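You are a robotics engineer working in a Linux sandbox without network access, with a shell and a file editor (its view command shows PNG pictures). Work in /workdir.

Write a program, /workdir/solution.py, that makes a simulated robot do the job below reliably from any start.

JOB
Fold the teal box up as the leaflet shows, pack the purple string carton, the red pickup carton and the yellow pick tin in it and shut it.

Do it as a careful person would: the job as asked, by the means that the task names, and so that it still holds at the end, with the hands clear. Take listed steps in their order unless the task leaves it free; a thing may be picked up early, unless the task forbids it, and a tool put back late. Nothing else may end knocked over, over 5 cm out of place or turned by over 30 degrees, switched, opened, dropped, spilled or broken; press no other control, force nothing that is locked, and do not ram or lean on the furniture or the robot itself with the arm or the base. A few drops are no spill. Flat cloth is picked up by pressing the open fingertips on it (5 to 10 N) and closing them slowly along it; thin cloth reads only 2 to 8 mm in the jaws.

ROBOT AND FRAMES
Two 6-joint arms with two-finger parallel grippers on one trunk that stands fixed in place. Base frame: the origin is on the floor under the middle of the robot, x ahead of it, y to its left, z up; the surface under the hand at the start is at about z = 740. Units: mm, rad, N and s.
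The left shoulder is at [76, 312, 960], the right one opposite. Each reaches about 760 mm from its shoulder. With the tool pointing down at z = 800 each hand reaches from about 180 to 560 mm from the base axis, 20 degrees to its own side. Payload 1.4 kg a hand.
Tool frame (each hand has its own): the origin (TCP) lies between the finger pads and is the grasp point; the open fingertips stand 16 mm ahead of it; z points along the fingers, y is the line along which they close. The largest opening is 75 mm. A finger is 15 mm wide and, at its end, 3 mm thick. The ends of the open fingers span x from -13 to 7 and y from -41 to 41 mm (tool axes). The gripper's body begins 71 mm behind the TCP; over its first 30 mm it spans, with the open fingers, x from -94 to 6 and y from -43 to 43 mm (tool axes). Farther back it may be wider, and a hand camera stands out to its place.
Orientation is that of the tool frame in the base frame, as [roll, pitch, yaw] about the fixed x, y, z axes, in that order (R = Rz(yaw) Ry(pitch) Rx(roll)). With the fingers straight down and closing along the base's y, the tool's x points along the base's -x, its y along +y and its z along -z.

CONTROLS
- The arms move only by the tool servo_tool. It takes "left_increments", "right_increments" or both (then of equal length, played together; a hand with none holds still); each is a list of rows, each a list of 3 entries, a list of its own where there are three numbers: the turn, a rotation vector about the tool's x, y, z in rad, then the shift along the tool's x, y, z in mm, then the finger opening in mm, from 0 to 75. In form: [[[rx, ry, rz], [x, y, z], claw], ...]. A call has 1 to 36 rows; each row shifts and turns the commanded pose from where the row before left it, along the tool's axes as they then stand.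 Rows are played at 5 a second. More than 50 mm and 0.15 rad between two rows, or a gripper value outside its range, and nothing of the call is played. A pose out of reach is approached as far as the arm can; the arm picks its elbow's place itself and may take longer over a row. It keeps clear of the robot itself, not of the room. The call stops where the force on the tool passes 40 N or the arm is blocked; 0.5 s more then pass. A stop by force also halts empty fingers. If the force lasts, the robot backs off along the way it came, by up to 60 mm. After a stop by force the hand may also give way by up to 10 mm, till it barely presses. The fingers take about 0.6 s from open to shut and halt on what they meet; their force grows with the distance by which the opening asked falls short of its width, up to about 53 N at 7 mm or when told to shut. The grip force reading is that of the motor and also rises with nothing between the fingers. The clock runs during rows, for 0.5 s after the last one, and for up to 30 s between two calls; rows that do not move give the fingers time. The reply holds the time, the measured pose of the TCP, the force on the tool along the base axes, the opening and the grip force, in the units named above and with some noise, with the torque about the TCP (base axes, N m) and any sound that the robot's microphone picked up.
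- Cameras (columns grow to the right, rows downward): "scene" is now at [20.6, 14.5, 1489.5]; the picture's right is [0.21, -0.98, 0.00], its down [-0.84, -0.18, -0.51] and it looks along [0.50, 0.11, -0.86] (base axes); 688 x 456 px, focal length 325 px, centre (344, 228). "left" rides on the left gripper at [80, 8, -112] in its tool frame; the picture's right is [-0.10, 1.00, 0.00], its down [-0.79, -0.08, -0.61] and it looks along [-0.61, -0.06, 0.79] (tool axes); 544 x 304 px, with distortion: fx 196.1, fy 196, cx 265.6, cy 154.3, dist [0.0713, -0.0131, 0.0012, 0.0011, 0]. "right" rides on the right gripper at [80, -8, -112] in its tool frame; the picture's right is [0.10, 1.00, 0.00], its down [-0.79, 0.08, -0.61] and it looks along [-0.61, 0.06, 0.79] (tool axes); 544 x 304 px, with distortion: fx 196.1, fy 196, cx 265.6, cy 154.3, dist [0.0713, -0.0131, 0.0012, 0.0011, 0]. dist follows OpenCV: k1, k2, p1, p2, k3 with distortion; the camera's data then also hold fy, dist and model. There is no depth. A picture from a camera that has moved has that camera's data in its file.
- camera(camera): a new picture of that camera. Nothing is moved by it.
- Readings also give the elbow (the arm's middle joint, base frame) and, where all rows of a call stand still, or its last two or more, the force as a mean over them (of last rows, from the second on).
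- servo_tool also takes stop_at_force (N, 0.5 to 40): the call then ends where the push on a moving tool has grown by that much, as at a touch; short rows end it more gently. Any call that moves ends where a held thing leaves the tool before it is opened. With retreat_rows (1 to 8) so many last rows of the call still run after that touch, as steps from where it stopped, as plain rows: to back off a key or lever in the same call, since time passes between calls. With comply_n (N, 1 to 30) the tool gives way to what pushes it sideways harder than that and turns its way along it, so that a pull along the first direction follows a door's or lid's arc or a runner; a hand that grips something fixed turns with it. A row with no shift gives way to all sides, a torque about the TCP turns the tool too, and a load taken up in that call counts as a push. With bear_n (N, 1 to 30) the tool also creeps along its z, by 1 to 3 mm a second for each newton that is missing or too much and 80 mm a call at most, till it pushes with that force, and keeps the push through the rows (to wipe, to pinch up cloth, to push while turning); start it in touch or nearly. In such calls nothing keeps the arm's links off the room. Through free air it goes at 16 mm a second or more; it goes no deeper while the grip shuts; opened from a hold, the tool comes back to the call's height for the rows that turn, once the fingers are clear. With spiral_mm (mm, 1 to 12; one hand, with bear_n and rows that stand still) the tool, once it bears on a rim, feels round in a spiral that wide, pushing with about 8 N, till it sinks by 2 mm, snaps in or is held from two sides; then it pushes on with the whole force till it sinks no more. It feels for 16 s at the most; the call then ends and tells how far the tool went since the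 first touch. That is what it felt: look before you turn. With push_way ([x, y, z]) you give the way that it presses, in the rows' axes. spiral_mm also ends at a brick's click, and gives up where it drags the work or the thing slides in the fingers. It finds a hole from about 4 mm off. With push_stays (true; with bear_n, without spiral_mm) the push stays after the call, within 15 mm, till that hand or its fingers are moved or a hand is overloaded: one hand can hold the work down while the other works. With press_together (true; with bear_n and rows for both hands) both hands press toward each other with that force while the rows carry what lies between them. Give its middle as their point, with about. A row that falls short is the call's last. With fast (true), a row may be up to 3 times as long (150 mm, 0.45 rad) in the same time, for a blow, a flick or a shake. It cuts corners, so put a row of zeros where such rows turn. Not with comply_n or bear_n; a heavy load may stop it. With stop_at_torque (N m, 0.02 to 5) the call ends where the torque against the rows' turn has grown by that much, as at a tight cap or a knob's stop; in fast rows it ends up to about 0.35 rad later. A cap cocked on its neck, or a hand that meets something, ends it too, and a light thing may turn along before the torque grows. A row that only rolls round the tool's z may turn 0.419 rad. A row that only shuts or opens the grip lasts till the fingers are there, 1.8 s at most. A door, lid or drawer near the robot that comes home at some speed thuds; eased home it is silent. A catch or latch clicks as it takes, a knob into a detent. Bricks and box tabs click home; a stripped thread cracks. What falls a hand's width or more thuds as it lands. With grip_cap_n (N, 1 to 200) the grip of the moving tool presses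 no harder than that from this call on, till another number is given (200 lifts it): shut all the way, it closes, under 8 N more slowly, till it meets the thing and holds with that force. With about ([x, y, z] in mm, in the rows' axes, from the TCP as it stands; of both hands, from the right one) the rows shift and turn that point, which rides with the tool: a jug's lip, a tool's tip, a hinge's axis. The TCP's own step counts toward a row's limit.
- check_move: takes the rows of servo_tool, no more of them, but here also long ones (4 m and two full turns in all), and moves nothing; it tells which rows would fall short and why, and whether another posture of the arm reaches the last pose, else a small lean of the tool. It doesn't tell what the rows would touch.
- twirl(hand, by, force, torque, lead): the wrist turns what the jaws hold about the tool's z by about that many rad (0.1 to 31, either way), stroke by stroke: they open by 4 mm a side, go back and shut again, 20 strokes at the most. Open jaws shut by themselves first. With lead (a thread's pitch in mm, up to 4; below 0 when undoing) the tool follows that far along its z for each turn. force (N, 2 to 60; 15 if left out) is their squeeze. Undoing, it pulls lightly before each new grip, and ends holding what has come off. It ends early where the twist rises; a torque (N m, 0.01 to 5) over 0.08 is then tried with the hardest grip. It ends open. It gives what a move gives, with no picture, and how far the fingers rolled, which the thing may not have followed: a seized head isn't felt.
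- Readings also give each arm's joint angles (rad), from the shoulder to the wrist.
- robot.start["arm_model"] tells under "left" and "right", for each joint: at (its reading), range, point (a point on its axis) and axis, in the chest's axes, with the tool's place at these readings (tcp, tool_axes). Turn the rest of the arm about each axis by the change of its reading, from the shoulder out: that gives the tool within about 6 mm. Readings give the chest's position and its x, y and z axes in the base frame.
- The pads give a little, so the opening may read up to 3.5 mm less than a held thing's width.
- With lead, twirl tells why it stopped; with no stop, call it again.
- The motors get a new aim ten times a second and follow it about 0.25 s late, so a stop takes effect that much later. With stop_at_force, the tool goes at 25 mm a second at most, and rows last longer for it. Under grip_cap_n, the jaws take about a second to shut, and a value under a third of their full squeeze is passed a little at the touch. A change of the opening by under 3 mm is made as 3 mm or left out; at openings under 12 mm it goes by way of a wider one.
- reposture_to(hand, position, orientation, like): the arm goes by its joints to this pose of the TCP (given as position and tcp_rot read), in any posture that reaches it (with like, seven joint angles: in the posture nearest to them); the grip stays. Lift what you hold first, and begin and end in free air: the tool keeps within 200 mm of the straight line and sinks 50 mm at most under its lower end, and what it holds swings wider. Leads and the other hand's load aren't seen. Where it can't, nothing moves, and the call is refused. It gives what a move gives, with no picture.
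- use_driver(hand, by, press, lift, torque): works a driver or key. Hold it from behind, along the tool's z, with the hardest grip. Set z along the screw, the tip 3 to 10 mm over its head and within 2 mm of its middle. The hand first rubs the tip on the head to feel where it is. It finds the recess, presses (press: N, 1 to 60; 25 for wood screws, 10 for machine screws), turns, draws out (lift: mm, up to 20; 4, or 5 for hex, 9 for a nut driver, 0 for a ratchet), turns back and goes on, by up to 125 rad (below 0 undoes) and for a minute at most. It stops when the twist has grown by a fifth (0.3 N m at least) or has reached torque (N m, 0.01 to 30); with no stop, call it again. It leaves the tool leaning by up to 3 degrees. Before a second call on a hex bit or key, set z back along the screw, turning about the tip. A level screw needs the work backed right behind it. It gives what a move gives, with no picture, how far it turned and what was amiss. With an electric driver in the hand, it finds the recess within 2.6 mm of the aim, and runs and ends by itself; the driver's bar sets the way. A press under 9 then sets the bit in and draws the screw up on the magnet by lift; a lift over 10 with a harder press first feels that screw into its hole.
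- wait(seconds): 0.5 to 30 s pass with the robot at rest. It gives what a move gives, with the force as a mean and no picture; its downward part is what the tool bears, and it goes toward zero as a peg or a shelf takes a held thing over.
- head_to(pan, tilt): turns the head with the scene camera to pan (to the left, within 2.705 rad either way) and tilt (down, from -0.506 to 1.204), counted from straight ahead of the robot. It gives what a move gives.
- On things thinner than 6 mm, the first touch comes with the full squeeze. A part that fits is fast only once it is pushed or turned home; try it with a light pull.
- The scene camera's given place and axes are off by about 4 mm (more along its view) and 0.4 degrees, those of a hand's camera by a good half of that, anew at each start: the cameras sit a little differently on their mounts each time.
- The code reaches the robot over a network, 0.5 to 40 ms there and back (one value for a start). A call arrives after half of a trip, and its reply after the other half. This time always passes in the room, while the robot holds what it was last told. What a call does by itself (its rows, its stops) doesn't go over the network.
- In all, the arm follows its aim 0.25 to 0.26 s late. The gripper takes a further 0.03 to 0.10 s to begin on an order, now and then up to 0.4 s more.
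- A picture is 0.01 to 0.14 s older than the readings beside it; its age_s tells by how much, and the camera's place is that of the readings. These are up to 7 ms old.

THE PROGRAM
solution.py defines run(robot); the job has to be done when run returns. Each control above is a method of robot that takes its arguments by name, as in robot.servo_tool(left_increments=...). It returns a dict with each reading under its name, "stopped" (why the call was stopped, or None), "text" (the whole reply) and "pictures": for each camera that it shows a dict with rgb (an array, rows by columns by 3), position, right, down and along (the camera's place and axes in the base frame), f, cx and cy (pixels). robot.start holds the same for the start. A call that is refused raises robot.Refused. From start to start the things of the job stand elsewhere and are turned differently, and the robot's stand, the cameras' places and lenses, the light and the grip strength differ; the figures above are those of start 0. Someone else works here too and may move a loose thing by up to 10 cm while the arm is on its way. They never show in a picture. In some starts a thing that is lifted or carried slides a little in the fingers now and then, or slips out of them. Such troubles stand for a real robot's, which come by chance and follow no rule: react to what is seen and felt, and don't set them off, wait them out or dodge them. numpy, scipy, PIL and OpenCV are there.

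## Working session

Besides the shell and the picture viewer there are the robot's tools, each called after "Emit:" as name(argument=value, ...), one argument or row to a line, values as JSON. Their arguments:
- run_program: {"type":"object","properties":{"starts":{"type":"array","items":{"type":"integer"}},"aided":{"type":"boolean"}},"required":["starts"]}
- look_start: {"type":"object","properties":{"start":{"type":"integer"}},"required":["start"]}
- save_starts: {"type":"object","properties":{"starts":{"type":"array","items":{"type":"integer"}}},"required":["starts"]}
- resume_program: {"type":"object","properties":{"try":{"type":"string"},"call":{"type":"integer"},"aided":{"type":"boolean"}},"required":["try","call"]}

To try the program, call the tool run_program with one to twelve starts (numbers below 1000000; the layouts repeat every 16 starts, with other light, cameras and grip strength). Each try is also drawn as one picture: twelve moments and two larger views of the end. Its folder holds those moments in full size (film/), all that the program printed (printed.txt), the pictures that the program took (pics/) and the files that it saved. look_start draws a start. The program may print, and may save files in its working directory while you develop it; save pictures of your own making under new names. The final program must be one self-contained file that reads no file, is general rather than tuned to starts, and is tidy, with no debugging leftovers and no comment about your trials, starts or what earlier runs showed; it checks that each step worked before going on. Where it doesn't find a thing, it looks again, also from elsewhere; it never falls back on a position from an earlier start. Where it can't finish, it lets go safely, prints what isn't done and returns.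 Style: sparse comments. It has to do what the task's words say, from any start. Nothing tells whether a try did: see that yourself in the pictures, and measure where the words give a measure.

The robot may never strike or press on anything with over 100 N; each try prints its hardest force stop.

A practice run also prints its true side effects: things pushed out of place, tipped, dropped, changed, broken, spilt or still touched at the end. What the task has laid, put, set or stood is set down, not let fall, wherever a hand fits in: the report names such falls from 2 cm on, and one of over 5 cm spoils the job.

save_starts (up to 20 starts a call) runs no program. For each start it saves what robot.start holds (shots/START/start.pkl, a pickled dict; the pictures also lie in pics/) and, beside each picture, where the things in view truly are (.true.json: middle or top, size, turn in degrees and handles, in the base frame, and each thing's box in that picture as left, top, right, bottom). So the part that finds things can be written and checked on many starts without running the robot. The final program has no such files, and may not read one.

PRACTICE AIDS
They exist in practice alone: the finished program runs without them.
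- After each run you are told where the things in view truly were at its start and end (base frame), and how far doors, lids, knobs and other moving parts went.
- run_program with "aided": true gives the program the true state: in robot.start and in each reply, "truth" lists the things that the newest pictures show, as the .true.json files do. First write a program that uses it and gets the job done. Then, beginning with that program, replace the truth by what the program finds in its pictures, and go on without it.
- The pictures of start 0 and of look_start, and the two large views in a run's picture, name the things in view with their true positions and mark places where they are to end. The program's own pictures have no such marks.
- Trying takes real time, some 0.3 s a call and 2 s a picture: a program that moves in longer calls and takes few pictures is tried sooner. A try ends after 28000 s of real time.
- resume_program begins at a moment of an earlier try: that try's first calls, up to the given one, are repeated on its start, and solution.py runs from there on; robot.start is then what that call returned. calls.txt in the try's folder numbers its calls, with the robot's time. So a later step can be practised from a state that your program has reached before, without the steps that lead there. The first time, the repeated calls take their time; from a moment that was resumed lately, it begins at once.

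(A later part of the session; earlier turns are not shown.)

```bash
cd /workdir; wc -l src/*.py; cat mk.sh; cat src/a.py
```

```text
  236 src/a.py
  303 src/b.py
  107 src/c.py
  214 src/d.py
  926 src/e.py
 1786 total
# sh mk.sh [LAST [PEEK]] builds the dev program; sh mk.sh final builds the real one
cd /workdir; cat src/a.py src/b.py src/c.py src/d.py src/e.py > solution.py
if [ "$1" != final ]; then cat dev/tail.py >> solution.py; echo "LAST, PEEK = ${1:-99}, '$2'.split()" >> solution.py; fi
python3 -c "import solution"
import re
from functools import partial
from itertools import product

import cv2
import numpy as np
from scipy.ndimage import map_coordinates, maximum_filter, minimum_filter, uniform_filter1d
from scipy.optimize import least_squares, nnls
from scipy.spatial.distance import cdist
from scipy.spatial.transform import Rotation

TABLE = 740.0
TIP = 16.0
OPEN = 75.0


def V(*a):
    return np.array(a, float)


def rot(v):
    return cv2.Rodrigues(np.array(v, float))[0]


def unrot(R):
    return Rotation.from_matrix(R).as_rotvec()


def Rx(deg):
    return rot([np.radians(deg), 0, 0])


def Ry(deg):
    return rot([0, np.radians(deg), 0])


def Rz(deg):
    return rot([0, 0, np.radians(deg)])


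def sin(deg):
    return np.sin(np.radians(deg))


def cos(deg):
    return np.cos(np.radians(deg))


DOWN = np.diag([-1.0, 1.0, -1.0])


class Setback(Exception):
    """A step went otherwise than planned."""


# ---------------------------------------------------------------- poses: (TCP, rotation, opening of the jaws)

def tip(p, Q, opening=0, finger=0):
    """The pose that has p between its fingertips, or at the tip of one finger."""
    return p - Q @ V(0, finger * opening / 2, TIP), Q, opening


def tip_of(pose, finger=0):
    return pose[0] + pose[1] @ V(0, finger * pose[2] / 2, TIP)


def altered(pose, up=0, back=0, opening=None):
    p, Q, w = pose
    return p + V(0, 0, up) - back * Q[:, 2], Q, w if opening is None else opening


def blend(a, b, t):
    return a[0] + (b[0] - a[0]) * t, a[1] @ rot(unrot(a[1].T @ b[1]) * t), a[2] + (b[2] - a[2]) * t


def shares(n):
    return np.arange(1, n + 1) / n


def gap(balls, others):
    """The least distance between two sets of balls (x, y, z, radius)."""
    return (cdist(balls[:, :3], others[:, :3]) - balls[:, 3:] - others[:, 3]).min(initial=1000)


def dots(points, radius=0):
    return np.c_[points, np.full(len(points), radius)]


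def distance(beyond):
    """The signed distances from a block of points that lie so far beyond its faces."""
    return np.linalg.norm(np.maximum(beyond, 0), axis=1) + np.minimum(beyond.max(1), 0)


def trunk_gap(balls):
    x, y, z = balls[:, 0], abs(balls[:, 1]), balls[:, 2]
    beam = distance(np.c_[x - 166, y - 437, np.maximum(758 - z, z - 867)])
    shoulder = np.sqrt((x - 60) ** 2 + (y - 300) ** 2 + (z - np.clip(z, 800, 978)) ** 2) - 60
    return (np.minimum(beam, shoulder) - balls[:, 3]).min()


# ---------------------------------------------------------------- arms

class Arm:
    """Kinematics of one arm, and a model of how its true pose differs from its readings."""

    LIMITS = np.array([[-2.583, 3.019], [-1.536, 2.059], [0.035, 3.054], [-1.536, 1.536], [0.035, 3.107], [-2.059, 2.059]])
    # joint offsets (deg), shoulder turn (deg) and shift, camera shift and turn (deg), sag of the joints (deg)
    PRIOR = V(0, 0, 0, 0, 0, 0, 0, -1, 0, 0, 0, 0, 0, 0, 0, 0, 0, 0, 0, .5, -.5, 2, 1.7, 0)
    SPREAD = V(1.2, 1.2, 1.2, 1.2, 1.6, 1.6, .5, .5, .7, 7, 7, 5, 1.6, 1.6, 2, .3, .3, .3, .01, .5, .5, .7, .7, .3)
    STIFFNESS = V(80, 80, 80, 22, 12, 12) * 1000

    def __init__(self, name, start):
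        self.name = name
        s = self.side = 1 if name == 'left' else -1
        self.points = np.array([[60, 300 * s, 919], [80, 300 * s, 960], [80, 300 * s, 1224], [20, 300 * s, 1469],
                                [20, 300 * s, 1543], [20, 300 * s, 1543]], float)
        self.axes = np.array([[0, 0, -s], [0, 1, 0], [0, 1, 0], [0, 1, 0], [-s, 0, 0], [0, 1, 0]], float)
        self.tcp0 = V(64, 133.7 * s, 1543)
        self.tool0 = np.array([[1, 0, 0], [0, 0, -s], [0, s, 0]], float)
        self.rest = V(250, 520 * s, 1000), Rz(45 * s) @ Ry(-25) @ DOWN, 0
        self.par, self.sights, self.barred = self.PRIOR.copy(), [], []
        self.update(start)
        self.aim = self.read
        self.grip, self.astray = self.width, False
        c, C = camera_pose(start['pictures'][name])
        p, R = self.read
        self.mount = R.T @ (c - p), R.T @ C

    def update(self, reply):
        n = self.name
        self.read = V(*reply[n + '_position']), Rotation.from_euler('xyz', reply[n + '_tcp_rot']).as_matrix()
        self.width, self.angles = reply[n + '_width'], reply[n + '_joint angles']

    def forward(self, q):
        R, t, points, axes = np.eye(3), np.zeros(3), [], []
        for point, axis, angle in zip(self.points, self.axes, q):
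            points.append(R @ point + t)
            axes.append(R @ axis)
            Q = rot(axis * angle)
            t, R = t + R @ (point - Q @ point), R @ Q
        return R @ self.tcp0 + t, R @ self.tool0, np.array(points), np.array(axes)

    def joints(self, p, R):
        """Joint angles for a pose, and the margin left to the limits (negative: out of reach)."""
        s = self.side
        w = p - 166.3 * R[:, 2] - 44 * R[:, 0] - V(60, 300 * s, 960)
        a = np.arctan2(w[1], w[0])
        M = rot([0, 0, -a]) @ R @ self.tool0.T
        pitch = np.arctan2(-s * M[0, 1], -s * M[2, 1])
        r, z = np.hypot(w[0], w[1]) - 20 - 74 * np.sin(pitch), w[2] - 74 * np.cos(pitch)
        upper, fore, d = 264, np.hypot(60, 245), np.hypot(r, z)
        e = np.arccos(np.clip((d * d - upper ** 2 - fore ** 2) / (2 * upper * fore), -1, 1))
        q2 = np.arctan2(r, z) - np.arctan2(fore * np.sin(e), upper + fore * np.cos(e))
        q3 = e + np.arctan2(60, 245)
        q = V(-s * a, q2, q3, (pitch - q2 - q3 + np.pi) % (2 * np.pi) - np.pi,
              np.arccos(np.clip(M[1, 1], -1, 1)), np.arctan2(-s * M[1, 0], s * M[1, 2]))
        return q, min((q - self.LIMITS[:, 0]).min(), (self.LIMITS[:, 1] - q).min(), (upper + fore - d) / 100)

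    def posture(self, p, R):
        q = self.joints(p, R)[0]
        p0, R0, points, axes = self.forward(q)
        load = np.einsum('ij,ij->i', axes, np.cross(p0 - 60 * R0[:, 2] - points, [0, 0, -1])) / 400
        return q, load, p - p0

    def truly(self, posture, par):
        q, load, rest = posture
        p, R = self.forward(q + np.radians(par[:6] + par[18:] * load))[:2]
        Q, o = rot(np.radians(par[6:9])), self.points[0]
        return o + Q @ (p + rest - o) + par[9:12], Q @ R

    def true_of(self, p, R):
        return self.truly(self.posture(p, R), self.par)

    def read_of(self, p, R, rounds=3):
        a, A = p, R
        for _ in range(rounds):
            t, T = self.true_of(a, A)
            a, A = a + p - t, R @ T.T @ A
        return a, A

    def posture_of(self, picture):
        c, C = camera_pose(picture)
        R = C @ self.mount[1].T
        return self.posture(c - R @ self.mount[0], R)

    def eye(self, posture, par):
        p, R = self.truly(posture, par)
        return p + R @ (self.mount[0] + par[12:15]), R @ rot(np.radians(par[15:18])) @ self.mount[1]

    def learn(self, sights):
        """Fit the model to sights: (posture, measured pose of the hand's camera, weight matrix)."""
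        def misfit(x):
            eyes = [self.eye(sight[0], self.PRIOR + x * self.SPREAD) for sight in sights]
            return np.concatenate([W @ np.r_[e - c, np.degrees(unrot(E @ C.T))] for (e, E), (_, (c, C), W) in zip(eyes, sights)] + [x])
        self.sights = sights
        self.par = self.PRIOR + self.SPREAD * least_squares(misfit, (self.par - self.PRIOR) / self.SPREAD, loss='soft_l1', f_scale=2, ftol=1e-4).x

    @property
    def pose(self):
        return *self.true_of(*self.read), self.width

    @property
    def goal(self):
        return *self.true_of(*self.aim), self.grip

    @property
    def parked(self):
        return np.linalg.norm(self.goal[0] - self.rest[0]) < 45

    def pushing(self, pose, force, finger=0):
        """The aim at which the soft arm comes to rest at this pose while it pushes with this force."""
        q = self.joints(*pose[:2])[0]
        p0, R0, points, axes = self.forward(q)
        p1, R1 = self.forward(q + np.cross(axes, tip_of(pose, finger) - points) @ force / self.STIFFNESS)[:2]
        return pose[0] + p1 - p0, R1 @ R0.T @ pose[1], pose[2]

    def body(self, q, opening):
        """Balls round the hand and forearm, the wrist last; and how far the arm is from the trunk."""
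        p, R, points, _ = self.forward(q)
        h = opening / 2
        jaw = [(-70, 22, -85, 26), (-18, 22, -85, 26), (-12, h + 10, -40, 18), (-50, h + 12, -50, 16), (-3, h + 4, -12, 11), (0, h, 9, 7)]
        hand = np.array([(-44, 0, -125, 30), (80, 8 * self.side, -112, 24), (30, 0, -112, 20)] + jaw + [(x, -y, z, r) for x, y, z, r in jaw], float)
        hand[:, :3] = p + hand[:, :3] @ R.T
        balls = np.vstack([hand, dots(np.linspace(points[2], points[3], 5), 40), dots(points[4:5], 40)])
        jaw = [(-44, 25, -80, 26), (0, h, 5, 0), (-55, h + 8, -45, 12)]
        core = np.array([(-44, 0, -125, 16), (80, 8 * self.side, -112, 26)] + jaw + [(x, -y, z, r) for x, y, z, r in jaw], float)
        core[:, :3] = p + core[:, :3] @ R.T
        mast = distance(abs(points[3:5, :2] + (500, 0)) - (500, 120)).min() - 26
        return balls, min(mast, trunk_gap(np.vstack([core, (*points[3], 23), (*points[4], 37)])))

    def shadow(self):
        """Balls round all of the arm that can hide things from a camera."""
        q = self.joints(*self.pose[:2])[0]
        _, shoulder, elbow, bend, wrist, _ = self.forward(q)[2]
        return np.vstack([self.body(q, self.width)[0] + V(0, 0, 0, 3), dots(np.linspace(shoulder, elbow, 6), 52),
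                          dots(np.linspace(elbow, bend, 8), np.linspace(62, 42, 8)), dots(np.linspace(bend, 1.6 * wrist - 0.6 * bend, 4), 42)])
```

```bash
cd /workdir; cat src/d.py
```

```text
# ---------------------------------------------------------------- moving
# A move is {arm: poses}, played together; a plan is a list of moves; an option is (cost, plan).

ROOMY = 0.2


class Rig:
    """The two arms, the cameras and what is known of the table."""

    def __init__(self, robot):
        self.robot = robot
        self.arms = self.left, self.right = Arm('left', robot.start), Arm('right', robot.start)
        self.box, self.doubts = None, {}
        self.items, self.packed = {}, {}
        self.near, self.end, self.leaflet = 0, -1000, V(1000, 0)
        self.scene_error = np.zeros(3), np.eye(3)
        self.clicks = 0

    def take(self, reply):
        for arm in self.arms:
            arm.update(reply)
        self.clicks += sum(line.count('click') for line in reply['text'].split('\n') if line.startswith('heard'))
        return reply

    def wait(self, seconds):
        self.take(self.robot.wait(seconds=seconds))

    def go(self, move, rest=1, step=30, **options):
        """Play a move, given in true poses."""
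        rows, last = {arm: [] for arm in move}, {arm: arm.goal for arm in move}
        for station in self.stations([move]):
            n = max(row_count(last[arm], station[arm], step, 0.13) for arm in move)
            for arm in move:
                for p, R, opening in (blend(last[arm], station[arm], t) for t in shares(n)):
                    rows[arm].append((*arm.read_of(p, R), opening))
                    if arm.joints(*rows[arm][-1][:2])[1] < -0.02:
                        raise Setback(f'a pose is out of reach of the {arm.name} arm')
            last = station
        rows = {arm: path + path[-1:] * rest for arm, path in rows.items()}
        for _ in range(20):
            rows = self.play(rows, options)
            if not any(rows.values()):
                return
        raise Setback('the hands keep stopping')

    def play(self, rows, options):
        """Send as many rows as one call takes, and return those that are left."""
        before = {arm: (*arm.aim, arm.grip) for arm in self.arms}
        reply = self.take(self.robot.servo_tool(**{f'{arm.name}_increments': increments(before[arm], path[:36]) for arm, path in rows.items()}, **options))
        for arm, path in rows.items():
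            *arm.aim, arm.grip = path[:36][-1]
        stopped = reply['stopped'] or ''
        if not stopped:
            short = [arm for arm in rows if f'{arm.name} hand out of reach' in reply['text']]
            for arm in short:
                arm.astray = True
            for arm in short:
                if row_count(arm.aim, arm.read, 14, 0.1) > 1:
                    arm.barred.append(arm.goal)
                    raise Setback('a pose was out of reach')
            return {arm: path[36:] for arm, path in rows.items()}
        for arm in self.arms:
            arm.aim, arm.astray = arm.read, False
        if 'left the tool' not in stopped:
            raise Setback(stopped)
        # Card that gives way in the jaws stops a call too, and both arms then lose their aims.
        k, n = int(re.search(r'row (\d+)', reply['text']).group(1)), max(map(len, rows.values()))
        rows = {arm: rows.get(arm, [before[arm]] * n)[min(k, n) - 1:] for arm in self.arms}
        starts = {arm: (*arm.read, path[0][2]) for arm, path in rows.items()}
        n = max(row_count(starts[arm], path[0], 45, 0.14) for arm, path in rows.items())
        return {arm: [blend(starts[arm], path[0], t) for t in shares(n)] + path[1:] for arm, path in rows.items()}

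    @staticmethod
    def stations(plan, held=()):
        now = dict(held)
        for move in plan:
            for k in range(max(map(len, move.values()))):
                now = {**now, **{arm: path[min(k, len(path) - 1)] for arm, path in move.items()}}
                yield now

    def item_gap(self, balls):
        gaps = [1000]
        for name, place in self.items.items():
            size = V(*ITEMS[name][0][:3])
            beyond = abs((balls[:, :3] - V(*place[:2], TABLE)) @ Rz(place[2])) - size * (0.5, 0.5, 1)
            gaps.append((distance(beyond) - balls[:, 3]).min())
        return min(gaps)

    def leaflet_gap(self, balls):
        x, y, z, radius = balls.T
        return (distance(np.c_[self.leaflet[0] + 0.15 * (z - TABLE) - x, y - self.leaflet[1]]) - radius).min()

    def room(self, plan, held=(), floor=-9.0):
        """How much leeway a plan leaves at its tightest, in rad or 100 mm; the count ends once it is below floor."""
        stations, bodies, room = list(self.stations(plan, held)), {}, ROOMY
        for k in np.random.default_rng(0).permutation(len(stations)):
            for arm, pose in stations[k].items():
                if id(pose) not in bodies:
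                    q, margin = arm.joints(*arm.read_of(*pose[:2], rounds=1))
                    balls, trunk = arm.body(q, pose[2])
                    bodies[id(pose)] = balls
                    borne = V(0, 0, 0.6 * max(0, TABLE - tip_of(pose)[2]), 0)
                    if any(row_count(pose, barred, 25, 0.15) == 1 for barred in arm.barred):
                        margin = -0.2
                    room = min(room, margin, trunk / 100, self.leaflet_gap(balls) / 100, self.item_gap(balls + borne) / 100)
            if len(stations[k]) == 2:
                a, b = (bodies[id(pose)] for pose in stations[k].values())
                room = min(room, (np.linalg.norm(a[-1] - b[-1]) - 185) / 100, (gap(a, b) - 15) / 100)
            if room <= floor:
                break
        return room

    def choose(self, options, held=(), floor=-9.0):
        """The plan with the most room for its cost, and what it is worth."""
        best = None
        for cost, plan in options:
            if ROOMY - cost > floor:
                worth = self.room(plan, held, floor + cost) - cost
                if worth > floor:
                    floor, best = worth, plan
        return floor, best

    def route(self, arm, pose, room):
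        """A way through free air, by the joints, with at most one bend."""
        other = self.arms[arm is self.left]
        opening = max(arm.grip, pose[2])
        things = other.body(other.joints(*other.pose[:2])[0], other.grip)[0] + V(0, 0, 0, 30)
        if self.box:
            things = np.vstack([things, self.box.cloud()])

        def clearance(q):
            balls, trunk = arm.body(q, opening)
            return min(gap(balls, things), self.item_gap(balls), self.leaflet_gap(balls), (balls[:, 2] - balls[:, 3]).min() - TABLE - 20, trunk + 8)
        q0, q1 = (arm.joints(*end[:2])[0] for end in (arm.goal, pose))
        c0, c1, rng = clearance(q0), clearance(q1), np.random.default_rng(0)
        vias = (q0 + q1) / 2 + rng.normal(size=(600, 6)) * rng.uniform(0.1, 0.8, (600, 1))
        vias = np.clip(vias, arm.LIMITS[:, 0] + 0.2, arm.LIMITS[:, 1] - 0.2)
        for via in [(q0 + q1) / 2, *vias[(np.linalg.norm(vias - q0, axis=1) + np.linalg.norm(vias - q1, axis=1)).argsort()]]:
            path = np.vstack([np.linspace(a, b, int(abs(b - a).max() / 0.08) + 2)[1:] for a, b in ((q0, via), (via, q1))])
            if all(clearance(q) > min(room, c0 + 40 * abs(q - q0).max() - 3, c1 + 40 * abs(q - q1).max() - 3) for q in rng.permutation(path)):
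                return [(*arm.forward(q)[:2], pose[2] if t > 0.5 else opening) for q, t in zip(path, shares(len(path)))]

    def travel(self, arm, pose, rest=0):
        path = self.route(arm, pose, 25) or self.route(arm, pose, 8)
        if not path:
            raise Setback(f'the {arm.name} arm has no free way')
        self.go({arm: path}, rest, step=45)

    def park(self, arm):
        if not arm.parked:
            self.travel(arm, arm.rest)
        if arm.astray:
            # A row that fell short has left the aim unknown; this move sets it anew.
            p, R = arm.read
            self.take(self.robot.reposture_to(hand=arm.name, position=p.tolist(), like=list(arm.angles),
                                              orientation=Rotation.from_matrix(R).as_euler('xyz').tolist()))
            arm.aim, arm.astray = (p, R), False

    def begin(self, move, rest=1, **options):
        """Travel to where a move starts, and play it."""
        for arm, path in move.items():
            self.travel(arm, path[0])
        self.go(move, rest, **options)

    def view(self, camera):
        picture = self.robot.camera(camera=camera)['pictures'][camera]
        if camera == 'scene':
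            c, C = camera_pose(picture)
            pose = c + C @ self.scene_error[0], C @ self.scene_error[1]
        else:
            arm = self.arms[camera == 'right']
            pose = arm.eye(arm.posture_of(picture), arm.par)
        return View(picture, pose, np.vstack([arm.shadow() for arm in self.arms]))

    def expect(self, angles):
        """angles: for each crease that has been worked, its least, likeliest and greatest angle."""
        self.box = self.box.but({crease: angle for crease, (_, angle, _) in angles.items()})
        self.doubts.update({crease: (low, high) for crease, (low, _, high) in angles.items()})

    def look(self, *cameras, lifted=False, faith=0):
        """Measure where the box is, and the creases in doubt."""
        views = [self.view(camera) for camera in ('scene', *cameras)]
        spread = spread_of(10, 10, 5, 4, 2.5) if lifted else spread_of(8, 0.7, 0.4, 3, 2.5)
        box = locate(views, self.box, spread, self.doubts, faith)
        shapes = [self.box] + [self.box.but({k: low + t * (high - low) for k, (low, high) in self.doubts.items()}) for t in (0.5, 0.1) if self.doubts]
        for shape, enough in zip(shapes, (0.55, 0.42, 0.42)):
            if trust(views, box) < enough and not lifted:
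                found = find_box(views[0], shape, self.box.place[2] + np.arange(-60, 61, 4))
                box = max(box, locate(views, found.level(), spread, self.doubts), key=lambda b: merit(views, b))
        if trust(views, box) < 0.42:
            raise Setback('the box cannot be made out')
        box = self.box.but({crease: box.angles[crease] for crease in self.doubts}, box.o, box.B)
        self.box = box if lifted else box.level()
        self.doubts = {}
        self.find_items(views[0])
        return views

    def find_items(self, view):
        """Update the places of the items on the table; return the names of those that are seen."""
        places = {name: find_item(view, name, (self.near - 30, self.near + 560, -450, 550)) for name in ITEMS if name not in self.packed}
        places = {name: place for name, place in places.items() if place is not None}
        self.items.update(places)
        return places


def row_count(a, b, step, turn):
    return int(max(1, np.ceil(max(np.linalg.norm(b[0] - a[0]) / step, np.linalg.norm(unrot(a[1].T @ b[1])) / turn) - 0.01)))


def increments(start, path):
    return [[unrot(Q.T @ R).tolist(), (Q.T @ (p - q)).tolist(), float(np.clip(opening, 0, OPEN))]
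            for (q, Q, _), (p, R, opening) in zip([start] + path, path)]
```

```bash
cd /workdir; sed -n 1,470p src/e.py
```

```text
# ---------------------------------------------------------------- poses at the box

def on_panel(box, panel, x, y, way, hand, opening=0, aside=0):
    """Fingertips at a point of a panel, in its plane, pointing the given way; hand tells on which side the camera is."""
    Q = box.frame(panel)[1] @ Rz(way) @ np.array([[0, 0, 1], [hand, 0, 0], [0, hand, 0]])
    return tip(box.point(x, y, CARD / 2 + aside, panel), Q, opening)


def on_side(box, side, angle, r, lean, opening=0, aside=0):
    s = 1 if side == 'far side' else -1
    return on_panel(box.but({side: angle}), side, s * (101.5 + r), -20, 90 + s * (90 - lean), s, opening, aside)


def on_wall(box, x, z, opening=0, up=0):
    """Astride the folded front wall, from above; the left hand's place is at x < 0, where it has to lean more."""
    return altered(tip(box.point(x, 88.2, z), box.B @ Ry(-32 if x < 0 else -21) @ DOWN, opening), up)


def from_front(box, elevation, lean=21):
    """The left hand's turn for jaws that close across the front wall; the steeper it is, the more it leans sideways."""
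    return box.B @ Rx(elevation - 90) @ Ry(-np.interp(elevation, (45, 88), (0, lean))) @ DOWN


def poke(box, panel, x, y, azimuth, elevation, off=1, opening=0):
    """Shut fingertips at the outer face of a panel."""
    Q = Rz(azimuth - 90) @ Rx(90 - elevation) @ DOWN if azimuth > 0 else Rz(azimuth + 90) @ Rx(elevation - 90) @ DOWN
    return tip(box.point(x, y, -off, panel), box.B @ Q, opening)


def cradle(box, lid, flap, back=26, r=22, slack=0):
    """One fingertip on the lid and the other on the flap, so far from the crease between them."""
    bent = box.but({'back wall': 90, 'lid': lid, 'flap': flap})
    on_lid, on_flap = bent.point(10, back - 317, -slack, 'lid'), bent.point(10, -317 - r, -slack, 'flap')
    _, y, z = (on_lid - on_flap) @ box.B
    return tip(on_flap, from_front(box, min(88, np.degrees(np.arctan2(-y, z)))), np.hypot(y, z), 1)


def on_lid(box, up=0, opening=56):
    """One fingertip on the shut lid and one on the front wall, which keeps the lid from sinking in."""
    return tip(box.point(10, 33, 58 + up), from_front(box, 88), opening, -1)


def backstop(box):
    return poke(box.but({'back wall': 90}), 'back wall', 10, -128, 75, 40)


def rolled(box, angle, x):
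    return box.turned(box.point(x, 0, 0), rot(box.B[:, 1] * np.radians(angle)))


def roll_of(box):
    return -np.degrees(np.arcsin(box.B[2, 0]))


# The flat blank turns about the centre of its friction as it slides.
CENTRE, GYRATION = (0, -73), 180
# Place and direction of pushes at its edge, and of a drag on that centre.
NUDGES = ([(s * x, y, -s, 0) for s in (1, -1) for x, y in ((153, 112), (155, -70), (142, -270))]
          + [(x, y, 0, -np.sign(y)) for x, y in ((126, 147.7), (-126, 147.7), (0, 203), (132, -147.7), (-132, -147.7))]
          + [(*CENTRE, 1, 0)])


def twist(nudge):
    x, y, u, v = nudge
    return V(u, v, np.degrees((x - CENTRE[0]) * v - (y - CENTRE[1]) * u) / GYRATION ** 2)


def nudged(box, nudge, length, n=5):
    u, v, turn = twist(nudge) * length / n
    way = [box]
    for _ in range(n):
        box = box.turned(box.point(*CENTRE), Rz(turn))
        box = box.but(o=box.o + box.B @ Rz(-turn / 2) @ V(u, v, 0))
        way.append(box)
    return way[1:]


def require(condition, otherwise):
    if not condition:
        raise Setback(otherwise)


class Job(Rig):
    def __init__(self, robot):
        super().__init__(robot)
        self.holding, self.skew, self.way_back = None, 0, None
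        self.setbacks = self.setbacks_here = 0

    # ------------------------------------------------------------ getting ready

    def survey(self):
        for arm in self.arms:
            self.park(arm)
        for pan in (-0.1, -0.5, 0.3):
            self.take(self.robot.head_to(pan=pan, tilt=1.05))
            view = self.view('scene')
            box = find_box(view, Box(np.zeros(3), np.eye(3)), range(-60, 61, 4))
            if trust([view], box) > 0.6:
                break
        else:
            raise Setback('the flat box is not to be seen')
        seen = fit([view], box.level(), spread_of(6, 6, 0.5, 1, 0))[0]
        self.box = seen.level()
        c, C = camera_pose(view.picture)
        view.pose = corrected(view.pose, seen, self.box)
        self.scene_error = C.T @ (view.pose[0] - c), C.T @ view.pose[1]
        self.near, self.leaflet = find_table(view, self.box)
        self.end = self.box.cloud()[:, 1].min()
        self.find_items(view)

    def calibrate(self, arm, count):
        """Learn the arm's errors from what its camera sees of the flat blank in varied postures."""
        box, known, rng = self.box, arm.sights, np.random.default_rng(self.setbacks + len(arm.sights))
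        picture, rim, tried = self.robot.start['pictures'][arm.name], box.rim()[0][RIM_CUT], 0
        for _ in range(3000):
            p = box.point(*rng.uniform((-100, -200, 80), (80, 140, 170)))
            azimuth = np.degrees(np.arctan2(p[1] - 300 * arm.side, p[0] - 60))
            pose = p, Rz(azimuth) @ Ry(rng.uniform(-40, 15)) @ Rx(rng.uniform(-30, 30)) @ Rz(rng.uniform(-100, 100)) @ DOWN, 0
            u = project(picture, (p + pose[1] @ arm.mount[0], pose[1] @ arm.mount[1]), rim)
            if ((u > 0) & (u < (544, 170))).all(1).mean() < 0.38 or self.room([{arm: [pose]}]) < ROOMY:
                continue
            self.travel(arm, pose, rest=3)
            view, tried = self.view(arm.name), tried + 1
            seen = sight(view, box)
            if seen:
                arm.learn(arm.sights + [(arm.posture_of(view.picture), *seen)])
            if len(arm.sights) == len(known) + count or tried == count + 4:
                break
        enough, sights, arm.sights = len(arm.sights) >= len(known) + count - 1, arm.sights, known
        self.park(arm)
        self.look()
        require(enough and np.linalg.norm((self.box.place - box.place) * (1, 1, 3)) < 4, 'the blank was not seen lying still')
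        arm.sights = sights

    def lay_out(self):
        """Push the blank by its edges till its near side juts over the table's edge."""
        right, x = self.right, self.near + 124

        def hold_room(box):
            return self.room(self.choose(self.hold_options(box))[1])

        def worth(y):
            box = self.box.placed(x, y, 0)
            room = min(self.box_room([box]), self.box_room([box.placed(x, y - 30, 0)]), hold_room(box))
            return min(room, 0.12) - 0.0008 * abs(y - self.box.o[1])
        for _ in range(12):
            goal = self.box.placed(x, max(self.box.o[1] + np.arange(-90, 91, 15), key=worth), 0)
            off = self.box.place - goal.place
            near = (abs(off + (3, 0, 0)) < (10, 16, 4.5)).all()
            if (abs(off) < (4, 8, 2)).all() or near and hold_room(self.box) > min(0.06, hold_room(goal) - 0.03):
                return
            way, (reach, press, push, end) = self.plan_nudge(goal)
            self.begin(reach)
            self.go(press, step=6)
            self.go(push, step=12)
            for _ in range(2):
                lag = (tip_of(end[right][0]) - tip_of(right.pose)) * (1, 1, 0)
                self.go({right: [(right.goal[0] + 0.9 * lag, *right.goal[1:])]})
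            self.box = way[-1]
            self.go({right: [altered(right.pose, up=4), altered(right.pose, up=50)]}, rest=0)
            self.park(right)
            self.look()
        raise Setback('the blank does not go where it is pushed')

    def plan_nudge(self, goal):
        """Split the blank's way to the goal into pushes, and plan the longest that the hand can make."""
        box, weights = self.box, V(1 / 3, 1 / 8, 1 / 1.5)
        turn = goal.place[2] - box.place[2]
        wanted = V(*((goal.point(*CENTRE) - box.point(*CENTRE)) @ box.B @ Rz(turn / 2))[:2], turn)
        for floor in (0.04, -0.03):
            nudges = list(NUDGES)
            while nudges:
                lengths = nnls(np.array([(*(twist(nudge) * weights), 0.015) for nudge in nudges]).T, V(*(wanted * weights), 0))[0]
                nudge, length = nudges.pop(lengths.argmax()), min(lengths.max(), 60)
                way = nudged(box, nudge, length)
                worth, plan = self.choose(self.nudge_options(nudge, way), floor=floor)
                gaps = np.array([(self.leaflet_gap(cloud), self.item_gap(cloud)) for cloud in (b.cloud() for b in [box] + way)])
                if plan and length > 3 and (gaps[1:] > np.minimum(0, gaps[0] - 2)).all():
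                    return way, plan
        raise Setback('the blank cannot be pushed')

    def nudge_options(self, nudge, way):
        right, (x, y, u, v) = self.right, nudge
        reach = [box.point(x - off * u, y - off * v)[0] - self.near for box, off in ((self.box, 14), (way[-1], 0))]
        if min(reach) < 8 and max(reach) > -10:
            return
        drag = (x, y) == CENTRE
        force = V(0, 0, -11 if drag else -2.5)
        for spin in ((90, -90) if u else (0,)):
            for lean in ((0, 15, 30, 40) if u <= 0 else (0, -15)):
                def pose(box, off=3, z=0):
                    Q = box.B @ Ry(-lean) @ Rz(spin) @ DOWN
                    p = box.point(x, y, z + CARD) if drag else box.point(x - off * u, y - off * v, z)
                    return tip(p - 7 * Q[:, 0] * bool(lean and v), Q)
                yield 0.001 * abs(lean - 10), [
                    {right: [pose(self.box, 12, 70), pose(self.box, 12, 12)]},
                    {right: [right.pushing(pose(self.box, 12), force)]},
                    {right: [right.pushing(pose(box), force) for box in [self.box] + way]}, {right: [pose(way[-1])]}]

    # ------------------------------------------------------------ holding and moving the box

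    def hold_options(self, box):
        left, right = self.arms

        def under(y, z, opening=OPEN):
            return tip(box.point(-10, y, z), box.B @ Rx(-40) @ DOWN, opening, 1)
        for yaw in (20, 50, 90, 105):
            for lean in ((0, 8) if yaw < 90 else (0, 10, 18, 26)):
                press = [tip(box.point(-145, -30, z), box.B @ Ry(lean) @ Rz(yaw) @ DOWN) for z in (45, 15, -3.5)]
                press[2] = right.pushing(press[2], V(0, 0, -3))
                yield 0.0005 * yaw + 0.002 * lean, [
                    {right: press[:2], left: [under(230, 110)]}, {right: press[2:]},
                    {left: [under(235, 50), under(212, 18), under(178, 2)]}, {right: press[1::-1]},
                    {left: [under(178 - 25 * t, 2, OPEN * (1 - t)) for t in shares(10)]}]

    def take_hold(self):
        """Tip the blank over the table's edge, so that the left hand gets a finger under the inner wall, and pinch that."""
        left, right = self.arms
        self.lay_out()
        reach, press, enter, release, pinch = self.choose(self.hold_options(self.box))[1]
        flat = self.box
        self.begin(reach)
        self.go(press, rest=2, step=2)
        for _ in range(4):
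            self.box = max((flat.turned(V(self.near, 0, TABLE), Ry(-a)) for a in range(0, 36, 2)), key=partial(merit, [self.view('scene')]))
            if roll_of(self.box) < -15:
                break
            self.go({right: [altered(right.goal, up=-3)]}, rest=2, step=2)
        tipped, self.box = roll_of(self.box) < -13, flat
        require(tipped, 'the blank does not tip')
        self.go(enter, rest=2, step=8)
        self.go({right: release[right][:1]}, rest=0, step=3)
        self.go(release, rest=0)
        self.go(pinch, rest=4)
        self.box = flat.placed(*flat.point(0, -28)[:2], flat.place[2]).but({'wall top': 11, 'inner wall': 30})
        self.park(right)
        self.check_grip(left)
        self.holding, self.skew = 'inner wall', 0
        self.look()

    def take_hold_again(self):
        """Pin the base, and pinch the inner wall where it stands bent up from the table."""
        left, right = self.arms
        self.expect({'inner wall': (0, 18, 40)})
        self.look()
        box = self.box
        pin = self.pin(box)
        self.begin({right: pin[:2]}, rest=0)
        self.go({right: pin[2:]}, step=8)
        self.begin({left: [tip(box.point(-10, y, z), box.B @ Rx(-55) @ DOWN, 40, 1) for y, z in ((235, 60), (215, 3), (180, 3))]}, step=10)
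        self.go({left: [tip(box.point(-10, 173, 14), box.B @ Rx(-40) @ DOWN)]}, rest=4, step=4)
        self.go({right: pin[1::-1]}, rest=0)
        self.box = box.but({'wall top': 11, 'inner wall': 30})
        self.park(right)
        self.check_grip(left)
        self.holding, self.skew = 'inner wall', 0
        self.look()

    def look_aloft(self):
        """Measure the lifted blank, and how far it has twisted in the left hand's jaws."""
        self.look(lifted=True)
        self.skew = np.degrees(np.arcsin(self.box.B[:, 2] @ self.left.pose[1][:, 0]))

    def pin(self, box):
        poses = [tip(box.point(22, -40, z), box.B @ Rx(15) @ DOWN) for z in (100, 10, CARD)]
        return poses[:2] + [self.right.pushing(poses[2], V(0, 0, -14))]

    def check_grip(self, arm, layers=1):
        require(0.9 < arm.width < 11 if layers == 1 else 6 < arm.width < 12.5, f'the {arm.name} hand has missed the card')

    def hold_blank(self, elevation=50):
        """The left hand's pose on the inner wall for any pose of the box, to carry it or to pin it."""
        if self.holding != 'inner wall' or self.left.width < 0.9:
            self.let_go(self.left)
            self.take_hold_again()
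        x, y, z = (tip_of(self.left.pose) - self.box.o) @ self.box.B
        across = self.box.B.T @ self.left.pose[1][:, 0]
        Q = Rz(np.degrees(np.arctan2(-across[1], -across[0]))) @ Ry(self.skew) @ Rx(elevation - 90) @ DOWN
        return lambda box, press=0: self.left.pushing(tip(box.point(x, y, np.clip(z, 16, 30)), box.B @ Q), V(0, 0, -press))

    def hold_wall(self, arm, x, z):
        """Take the box by its front wall; return the hand's pose for any pose of the box."""
        if arm is self.right or self.holding != ('front wall', x, z) or arm.width < 6:
            if arm is self.left and self.holding:
                self.let_go(arm)
            self.begin({arm: [on_wall(self.box, x, 78, 34), on_wall(self.box, x, z, 34)]})
            self.go({arm: [on_wall(self.box, x, z)]}, rest=3)
            self.check_grip(arm, 2)
            if arm is self.left:
                self.holding = 'front wall', x, z
        return lambda box, press=0: on_wall(box, x, z, up=-press)

    def let_go(self, arm):
        if arm is self.left:
            self.holding = None
        pose = altered(arm.pose, up=1, opening=min(OPEN, arm.width + 22))
        self.go({arm: [pose]}, rest=2, grip_cap_n=200)
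        ways = [[{arm: [altered(pose, up, back)]}] for up, back in ((15, 60), (40, 35), (70, 0), (0, 55), (20, 15))]
        self.go(self.choose((0.03 * k, way) for k, way in enumerate(ways))[1][0], rest=0)

    def box_room(self, way):
        """The leeway of a box that slides this way: from the items, the leaflet, the trunk and the table's edges."""
        end = way[-1].cloud()
        clear = min((self.item_gap(box.cloud()) - 4) / 100 / t for box, t in zip(way, shares(len(way))))
        return min(ROOMY, clear, self.leaflet_gap(end) / 100, trunk_gap(end) / 100,
                   (end[:, 0].mean() - self.near + 5) / 300, (way[-1].point(0, -150)[1] - self.end) / 300)

    def spot(self, home, options, arm, carry):
        """The place near home where the next step has the most room, or None if the box may stay."""
        def cost(place):
            return abs(place - home) @ (0.0008, 0.0005, 0.003)

        def worth(place, price, best):
            way, floor = self.box.slid(place), best + price
            room = self.box_room(way) if ROOMY > floor else floor
            if room > floor:
                room = min(room, self.room([{arm: [carry(box) for box in way[2:]]}], floor=floor))
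            if room > floor:
                room = min(room, self.choose(options(way[-1]), {arm: carry(way[-1])} if arm is self.left else (), floor)[0])
            return room - price if room > floor else -9.0
        here = self.box.place
        best, choice = worth(here, cost(here) - 0.04, -9.0), None
        for steps in (product(range(-80, 81, 20), range(-150, 61, 30), range(-30, 31, 10)), product((-10, 0, 10), (-15, 0, 15), (-5, 0, 5))):
            for place in sorted(np.array(list(steps)) + (home if choice is None else choice), key=cost):
                value = worth(place, cost(place), best)
                if value > best:
                    best, choice = value, place
        return choice

    def arrange(self, home, options, carry, arm=None):
        """Slide the box to a good place for the next step, pin it there, and plan that step."""
        arm = arm or self.left
        place = self.spot(V(*home), options, arm, carry)
        if place is not None:
            if arm is self.left:
                self.park(self.right)
            for lead in (0, 1):
                way = [self.box] + self.box.slid(place + lead * (place - self.box.place))
                self.go({arm: [carry(box) for box in way] + [carry(way[-1]), carry(way[-1], 6)]}, rest=2, step=14)
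                self.box = self.box.placed(*place)
                self.look()
                if np.linalg.norm((place - self.box.place) * (1, 1, 2)) < 7:
                    break
        elif self.holding:
            self.go({arm: [carry(self.box, 6)]})
        return self.choose(options(self.box), {arm: arm.pose} if arm is self.left else ())[1]

    def bend(self, plan, seconds, angles):
        """Pinch a panel with the right hand, hold it bent beyond its angle till the crease has set, and let it back."""
        reach, pinch, fold, leave = plan
        self.begin(reach)
        self.expect({crease: (low, self.box.angles[crease], high) for crease, (low, _, high) in angles.items()})
        self.go(pinch, rest=3)
        self.check_grip(self.right)
        self.expect(angles)
        self.go(fold, rest=2)
        self.wait(seconds)
        self.check_grip(self.right)
        self.go(leave, rest=2)
        self.look('right', faith=12)

    # ------------------------------------------------------------ sides and ears

    def side_options(self, side, carry, flat):
        """Roll the blank about its other edge or the table's, so that the right hand can get round this side."""
        far = side == 'far side'
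        for roll in ((-38, -44) if far else (15, 20)):
            box = rolled(flat, roll, max(self.near - flat.o[0], -142) if far else 150)
            for cost, plan in self.pinch_options(side, carry, box):
                yield cost + 0.005 * (abs(roll) - (38 if far else 15)), [{self.left: [carry(box, 1)]}] + plan

    def pinch_options(self, side, carry, box):
        s, right = 1 if side == 'far side' else -1, self.right
        edge = box.point(155 * s, 0, panel=side)
        for bend in ((28, 34, 40) if s > 0 else (34, 40, 46)):
            below = 53.5 * sin(bend - box.angles[side]) + 12
            wide = min(OPEN, below + 22)
            for lean in (25, 35, 15):
                def pose(t):
                    return on_side(box, side, bend, 17, lean, wide * t, (wide / 2 - below) * t)

                def above(back, steeper):
                    p, Q, opening = altered(pose(1), back=back)
                    turn = rot(box.B[:, 1] * np.radians(-s * steeper))
                    return edge + turn @ (p - edge), turn @ Q, opening
                yield 0.006 * (bend - (28 if s > 0 else 34)) + 0.002 * abs(lean - 27), [
                    {right: [above(65, 20), above(40, 15), above(20, 6), pose(1)]}, {right: [pose(1 - t) for t in shares(5)]},
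                    self.lowering(side, carry, box.but({side: bend}), 20, lean),
                    *self.first_fold(side, self.lowered(side, box), 20, lean)]

    def lowered(self, side, box):
        return box.placed(max(box.o[0] + (25 if side == 'far side' else -15), self.near + 25), *box.place[1:])

    def lowering(self, side, carry, box, r, lean):
        flat = self.lowered(side, box)
        way = [box.but((), *blend((box.o, box.B, 0), (flat.o, flat.B, 0), t)[:2]) for t in shares(6)]
        angles = box.angles[side] + (90 - box.angles[side]) * shares(6)
        return {self.left: [carry(b, 2) for b in way], self.right: [on_side(b, side, a, r, lean) for b, a in zip(way, angles)]}

    def first_fold(self, side, box, r, lean):
        return [{self.right: [altered(on_side(box, side, a, r, lean), up=-6) for a in (95, 105, 115, 126)]},
                {self.right: [on_side(box, side, a, r, lean) for a in (115, 100, 85)] + [on_side(box, side, 80, d, lean, 60) for d in (r, 90)]}]

    def raise_side(self, side):
        left, right = self.arms
        if self.box.angles[side] > 52:
            return
        carry = self.hold_blank()
        home = V(365 if side == 'far side' else 425, -165, 0)
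        place = self.spot(home, partial(self.side_options, side, carry), left, carry)
        way = [self.box] + self.box.slid(self.box.place if place is None else place)
        roll = self.choose(self.side_options(side, carry, way[-1]))[1][0][left][0]
        self.park(right)
        self.go({left: [carry(box) for box in way] + [roll]}, rest=2, step=12)
        held = carry(way[-1], 1)
        self.box = way[-1].but(o=roll[0] + roll[1] @ held[1].T @ (way[-1].o - held[0]), B=roll[1] @ held[1].T @ way[-1].B)
        self.look_aloft()
        reach, pinch = self.choose(self.pinch_options(side, self.hold_blank(), self.box), {left: left.pose})[1][:2]
        self.begin(reach)
        self.expect({side: (0, 32, 50)})
        self.go(pinch, rest=4)
        self.check_grip(right)
        self.look_aloft()
        o, B = self.box.frame(side)
        r, lean = abs((tip_of(right.pose) - o) @ B[:, 0]) - 101.5, np.degrees(np.arcsin(right.goal[1][:, 2] @ B[:, 1]))
        self.go(self.lowering(side, self.hold_blank(), self.box, r, lean), rest=2)
        self.box = self.lowered(side, self.box)
        self.expect({side: (30, 68, 95)})
        fold, leave = self.first_fold(side, self.box, r, lean)
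        self.go(fold, rest=5)
        self.go(leave, rest=2)
        self.look('right')
        require(self.box.angles[side] > 52, f'the {side} has not come up')

    def overbend_options(self, side, box):
        right = self.right
        for top in (150, 146):
            for lean in ((15, 25, 5) if side == 'far side' else (35, 25, 42)):
                def pose(angle, opening=0, r=14):
                    return on_side(box, side, angle, r, lean, opening)
                yield 0.02 * (150 - top) + 0.001 * abs(lean - (15 if side == 'far side' else 35)), [
                    {right: [pose(80, 54, 90), pose(80, 54)]}, {right: [pose(80)]},
                    {right: [altered(pose(a), up=-6) for a in np.linspace(85, top, 8)]},
                    {right: [pose(a) for a in (140, 125, 110, 100, 90)] + [pose(90, 50), pose(90, 50, 95)]}]

    def set_side(self, side):
        plan = self.arrange((390, -185, 0) if side == 'far side' else (365, -165, 0), partial(self.overbend_options, side), self.hold_blank())
        ears = {side.replace('side', ear): (-27, -14, 3) for ear in ('front ear', 'back ear')}
        self.bend(plan, 10, {side: (55, 87, 100), **ears})
        require(self.box.angles[side] > 81, f'the {side} springs back too far')

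    def ear_options(self, ear, box):
        right, side = self.right, ear.split()[0] + ' side'
        s, end = 1 if 'far' in ear else -1, 1 if 'front' in ear else -1
        start = max(box.angles[ear], 12)
        # At the far ears the sloping edge of the finger faces the side wall, so it has to keep off the crease.
        for r in (41, 37, 33):
            for lean in ((-14, -7, 0) if s > 0 else (0, 10, -10)):
                def pose(angle, opening=0, back=0):
                    bent = box.but({side: 87, ear: angle})
                    return altered(on_panel(bent, ear, 142 if s > 0 else -138, end * (88.2 + r), 90 + s * (90 - end * lean), -end, opening), back=back)
                shift = pose(box.angles[ear])[0] - pose(start)[0]
                yield 0.006 * (41 - r) + 0.002 * abs(lean + 14 * (s > 0)), [
                    {right: [(p + shift, Q, w) for p, Q, w in (pose(start, 55, 45), pose(start, 55))]}, {right: [pose(start)]},
                    {right: [pose(a) for a in np.linspace(start, 150, 10)[1:]]},
                    {right: [pose(a) for a in (135, 120, 105, 90)] + [pose(90, 40), pose(90, 40, 45)]}]

    def fold_ear(self, ear):
```

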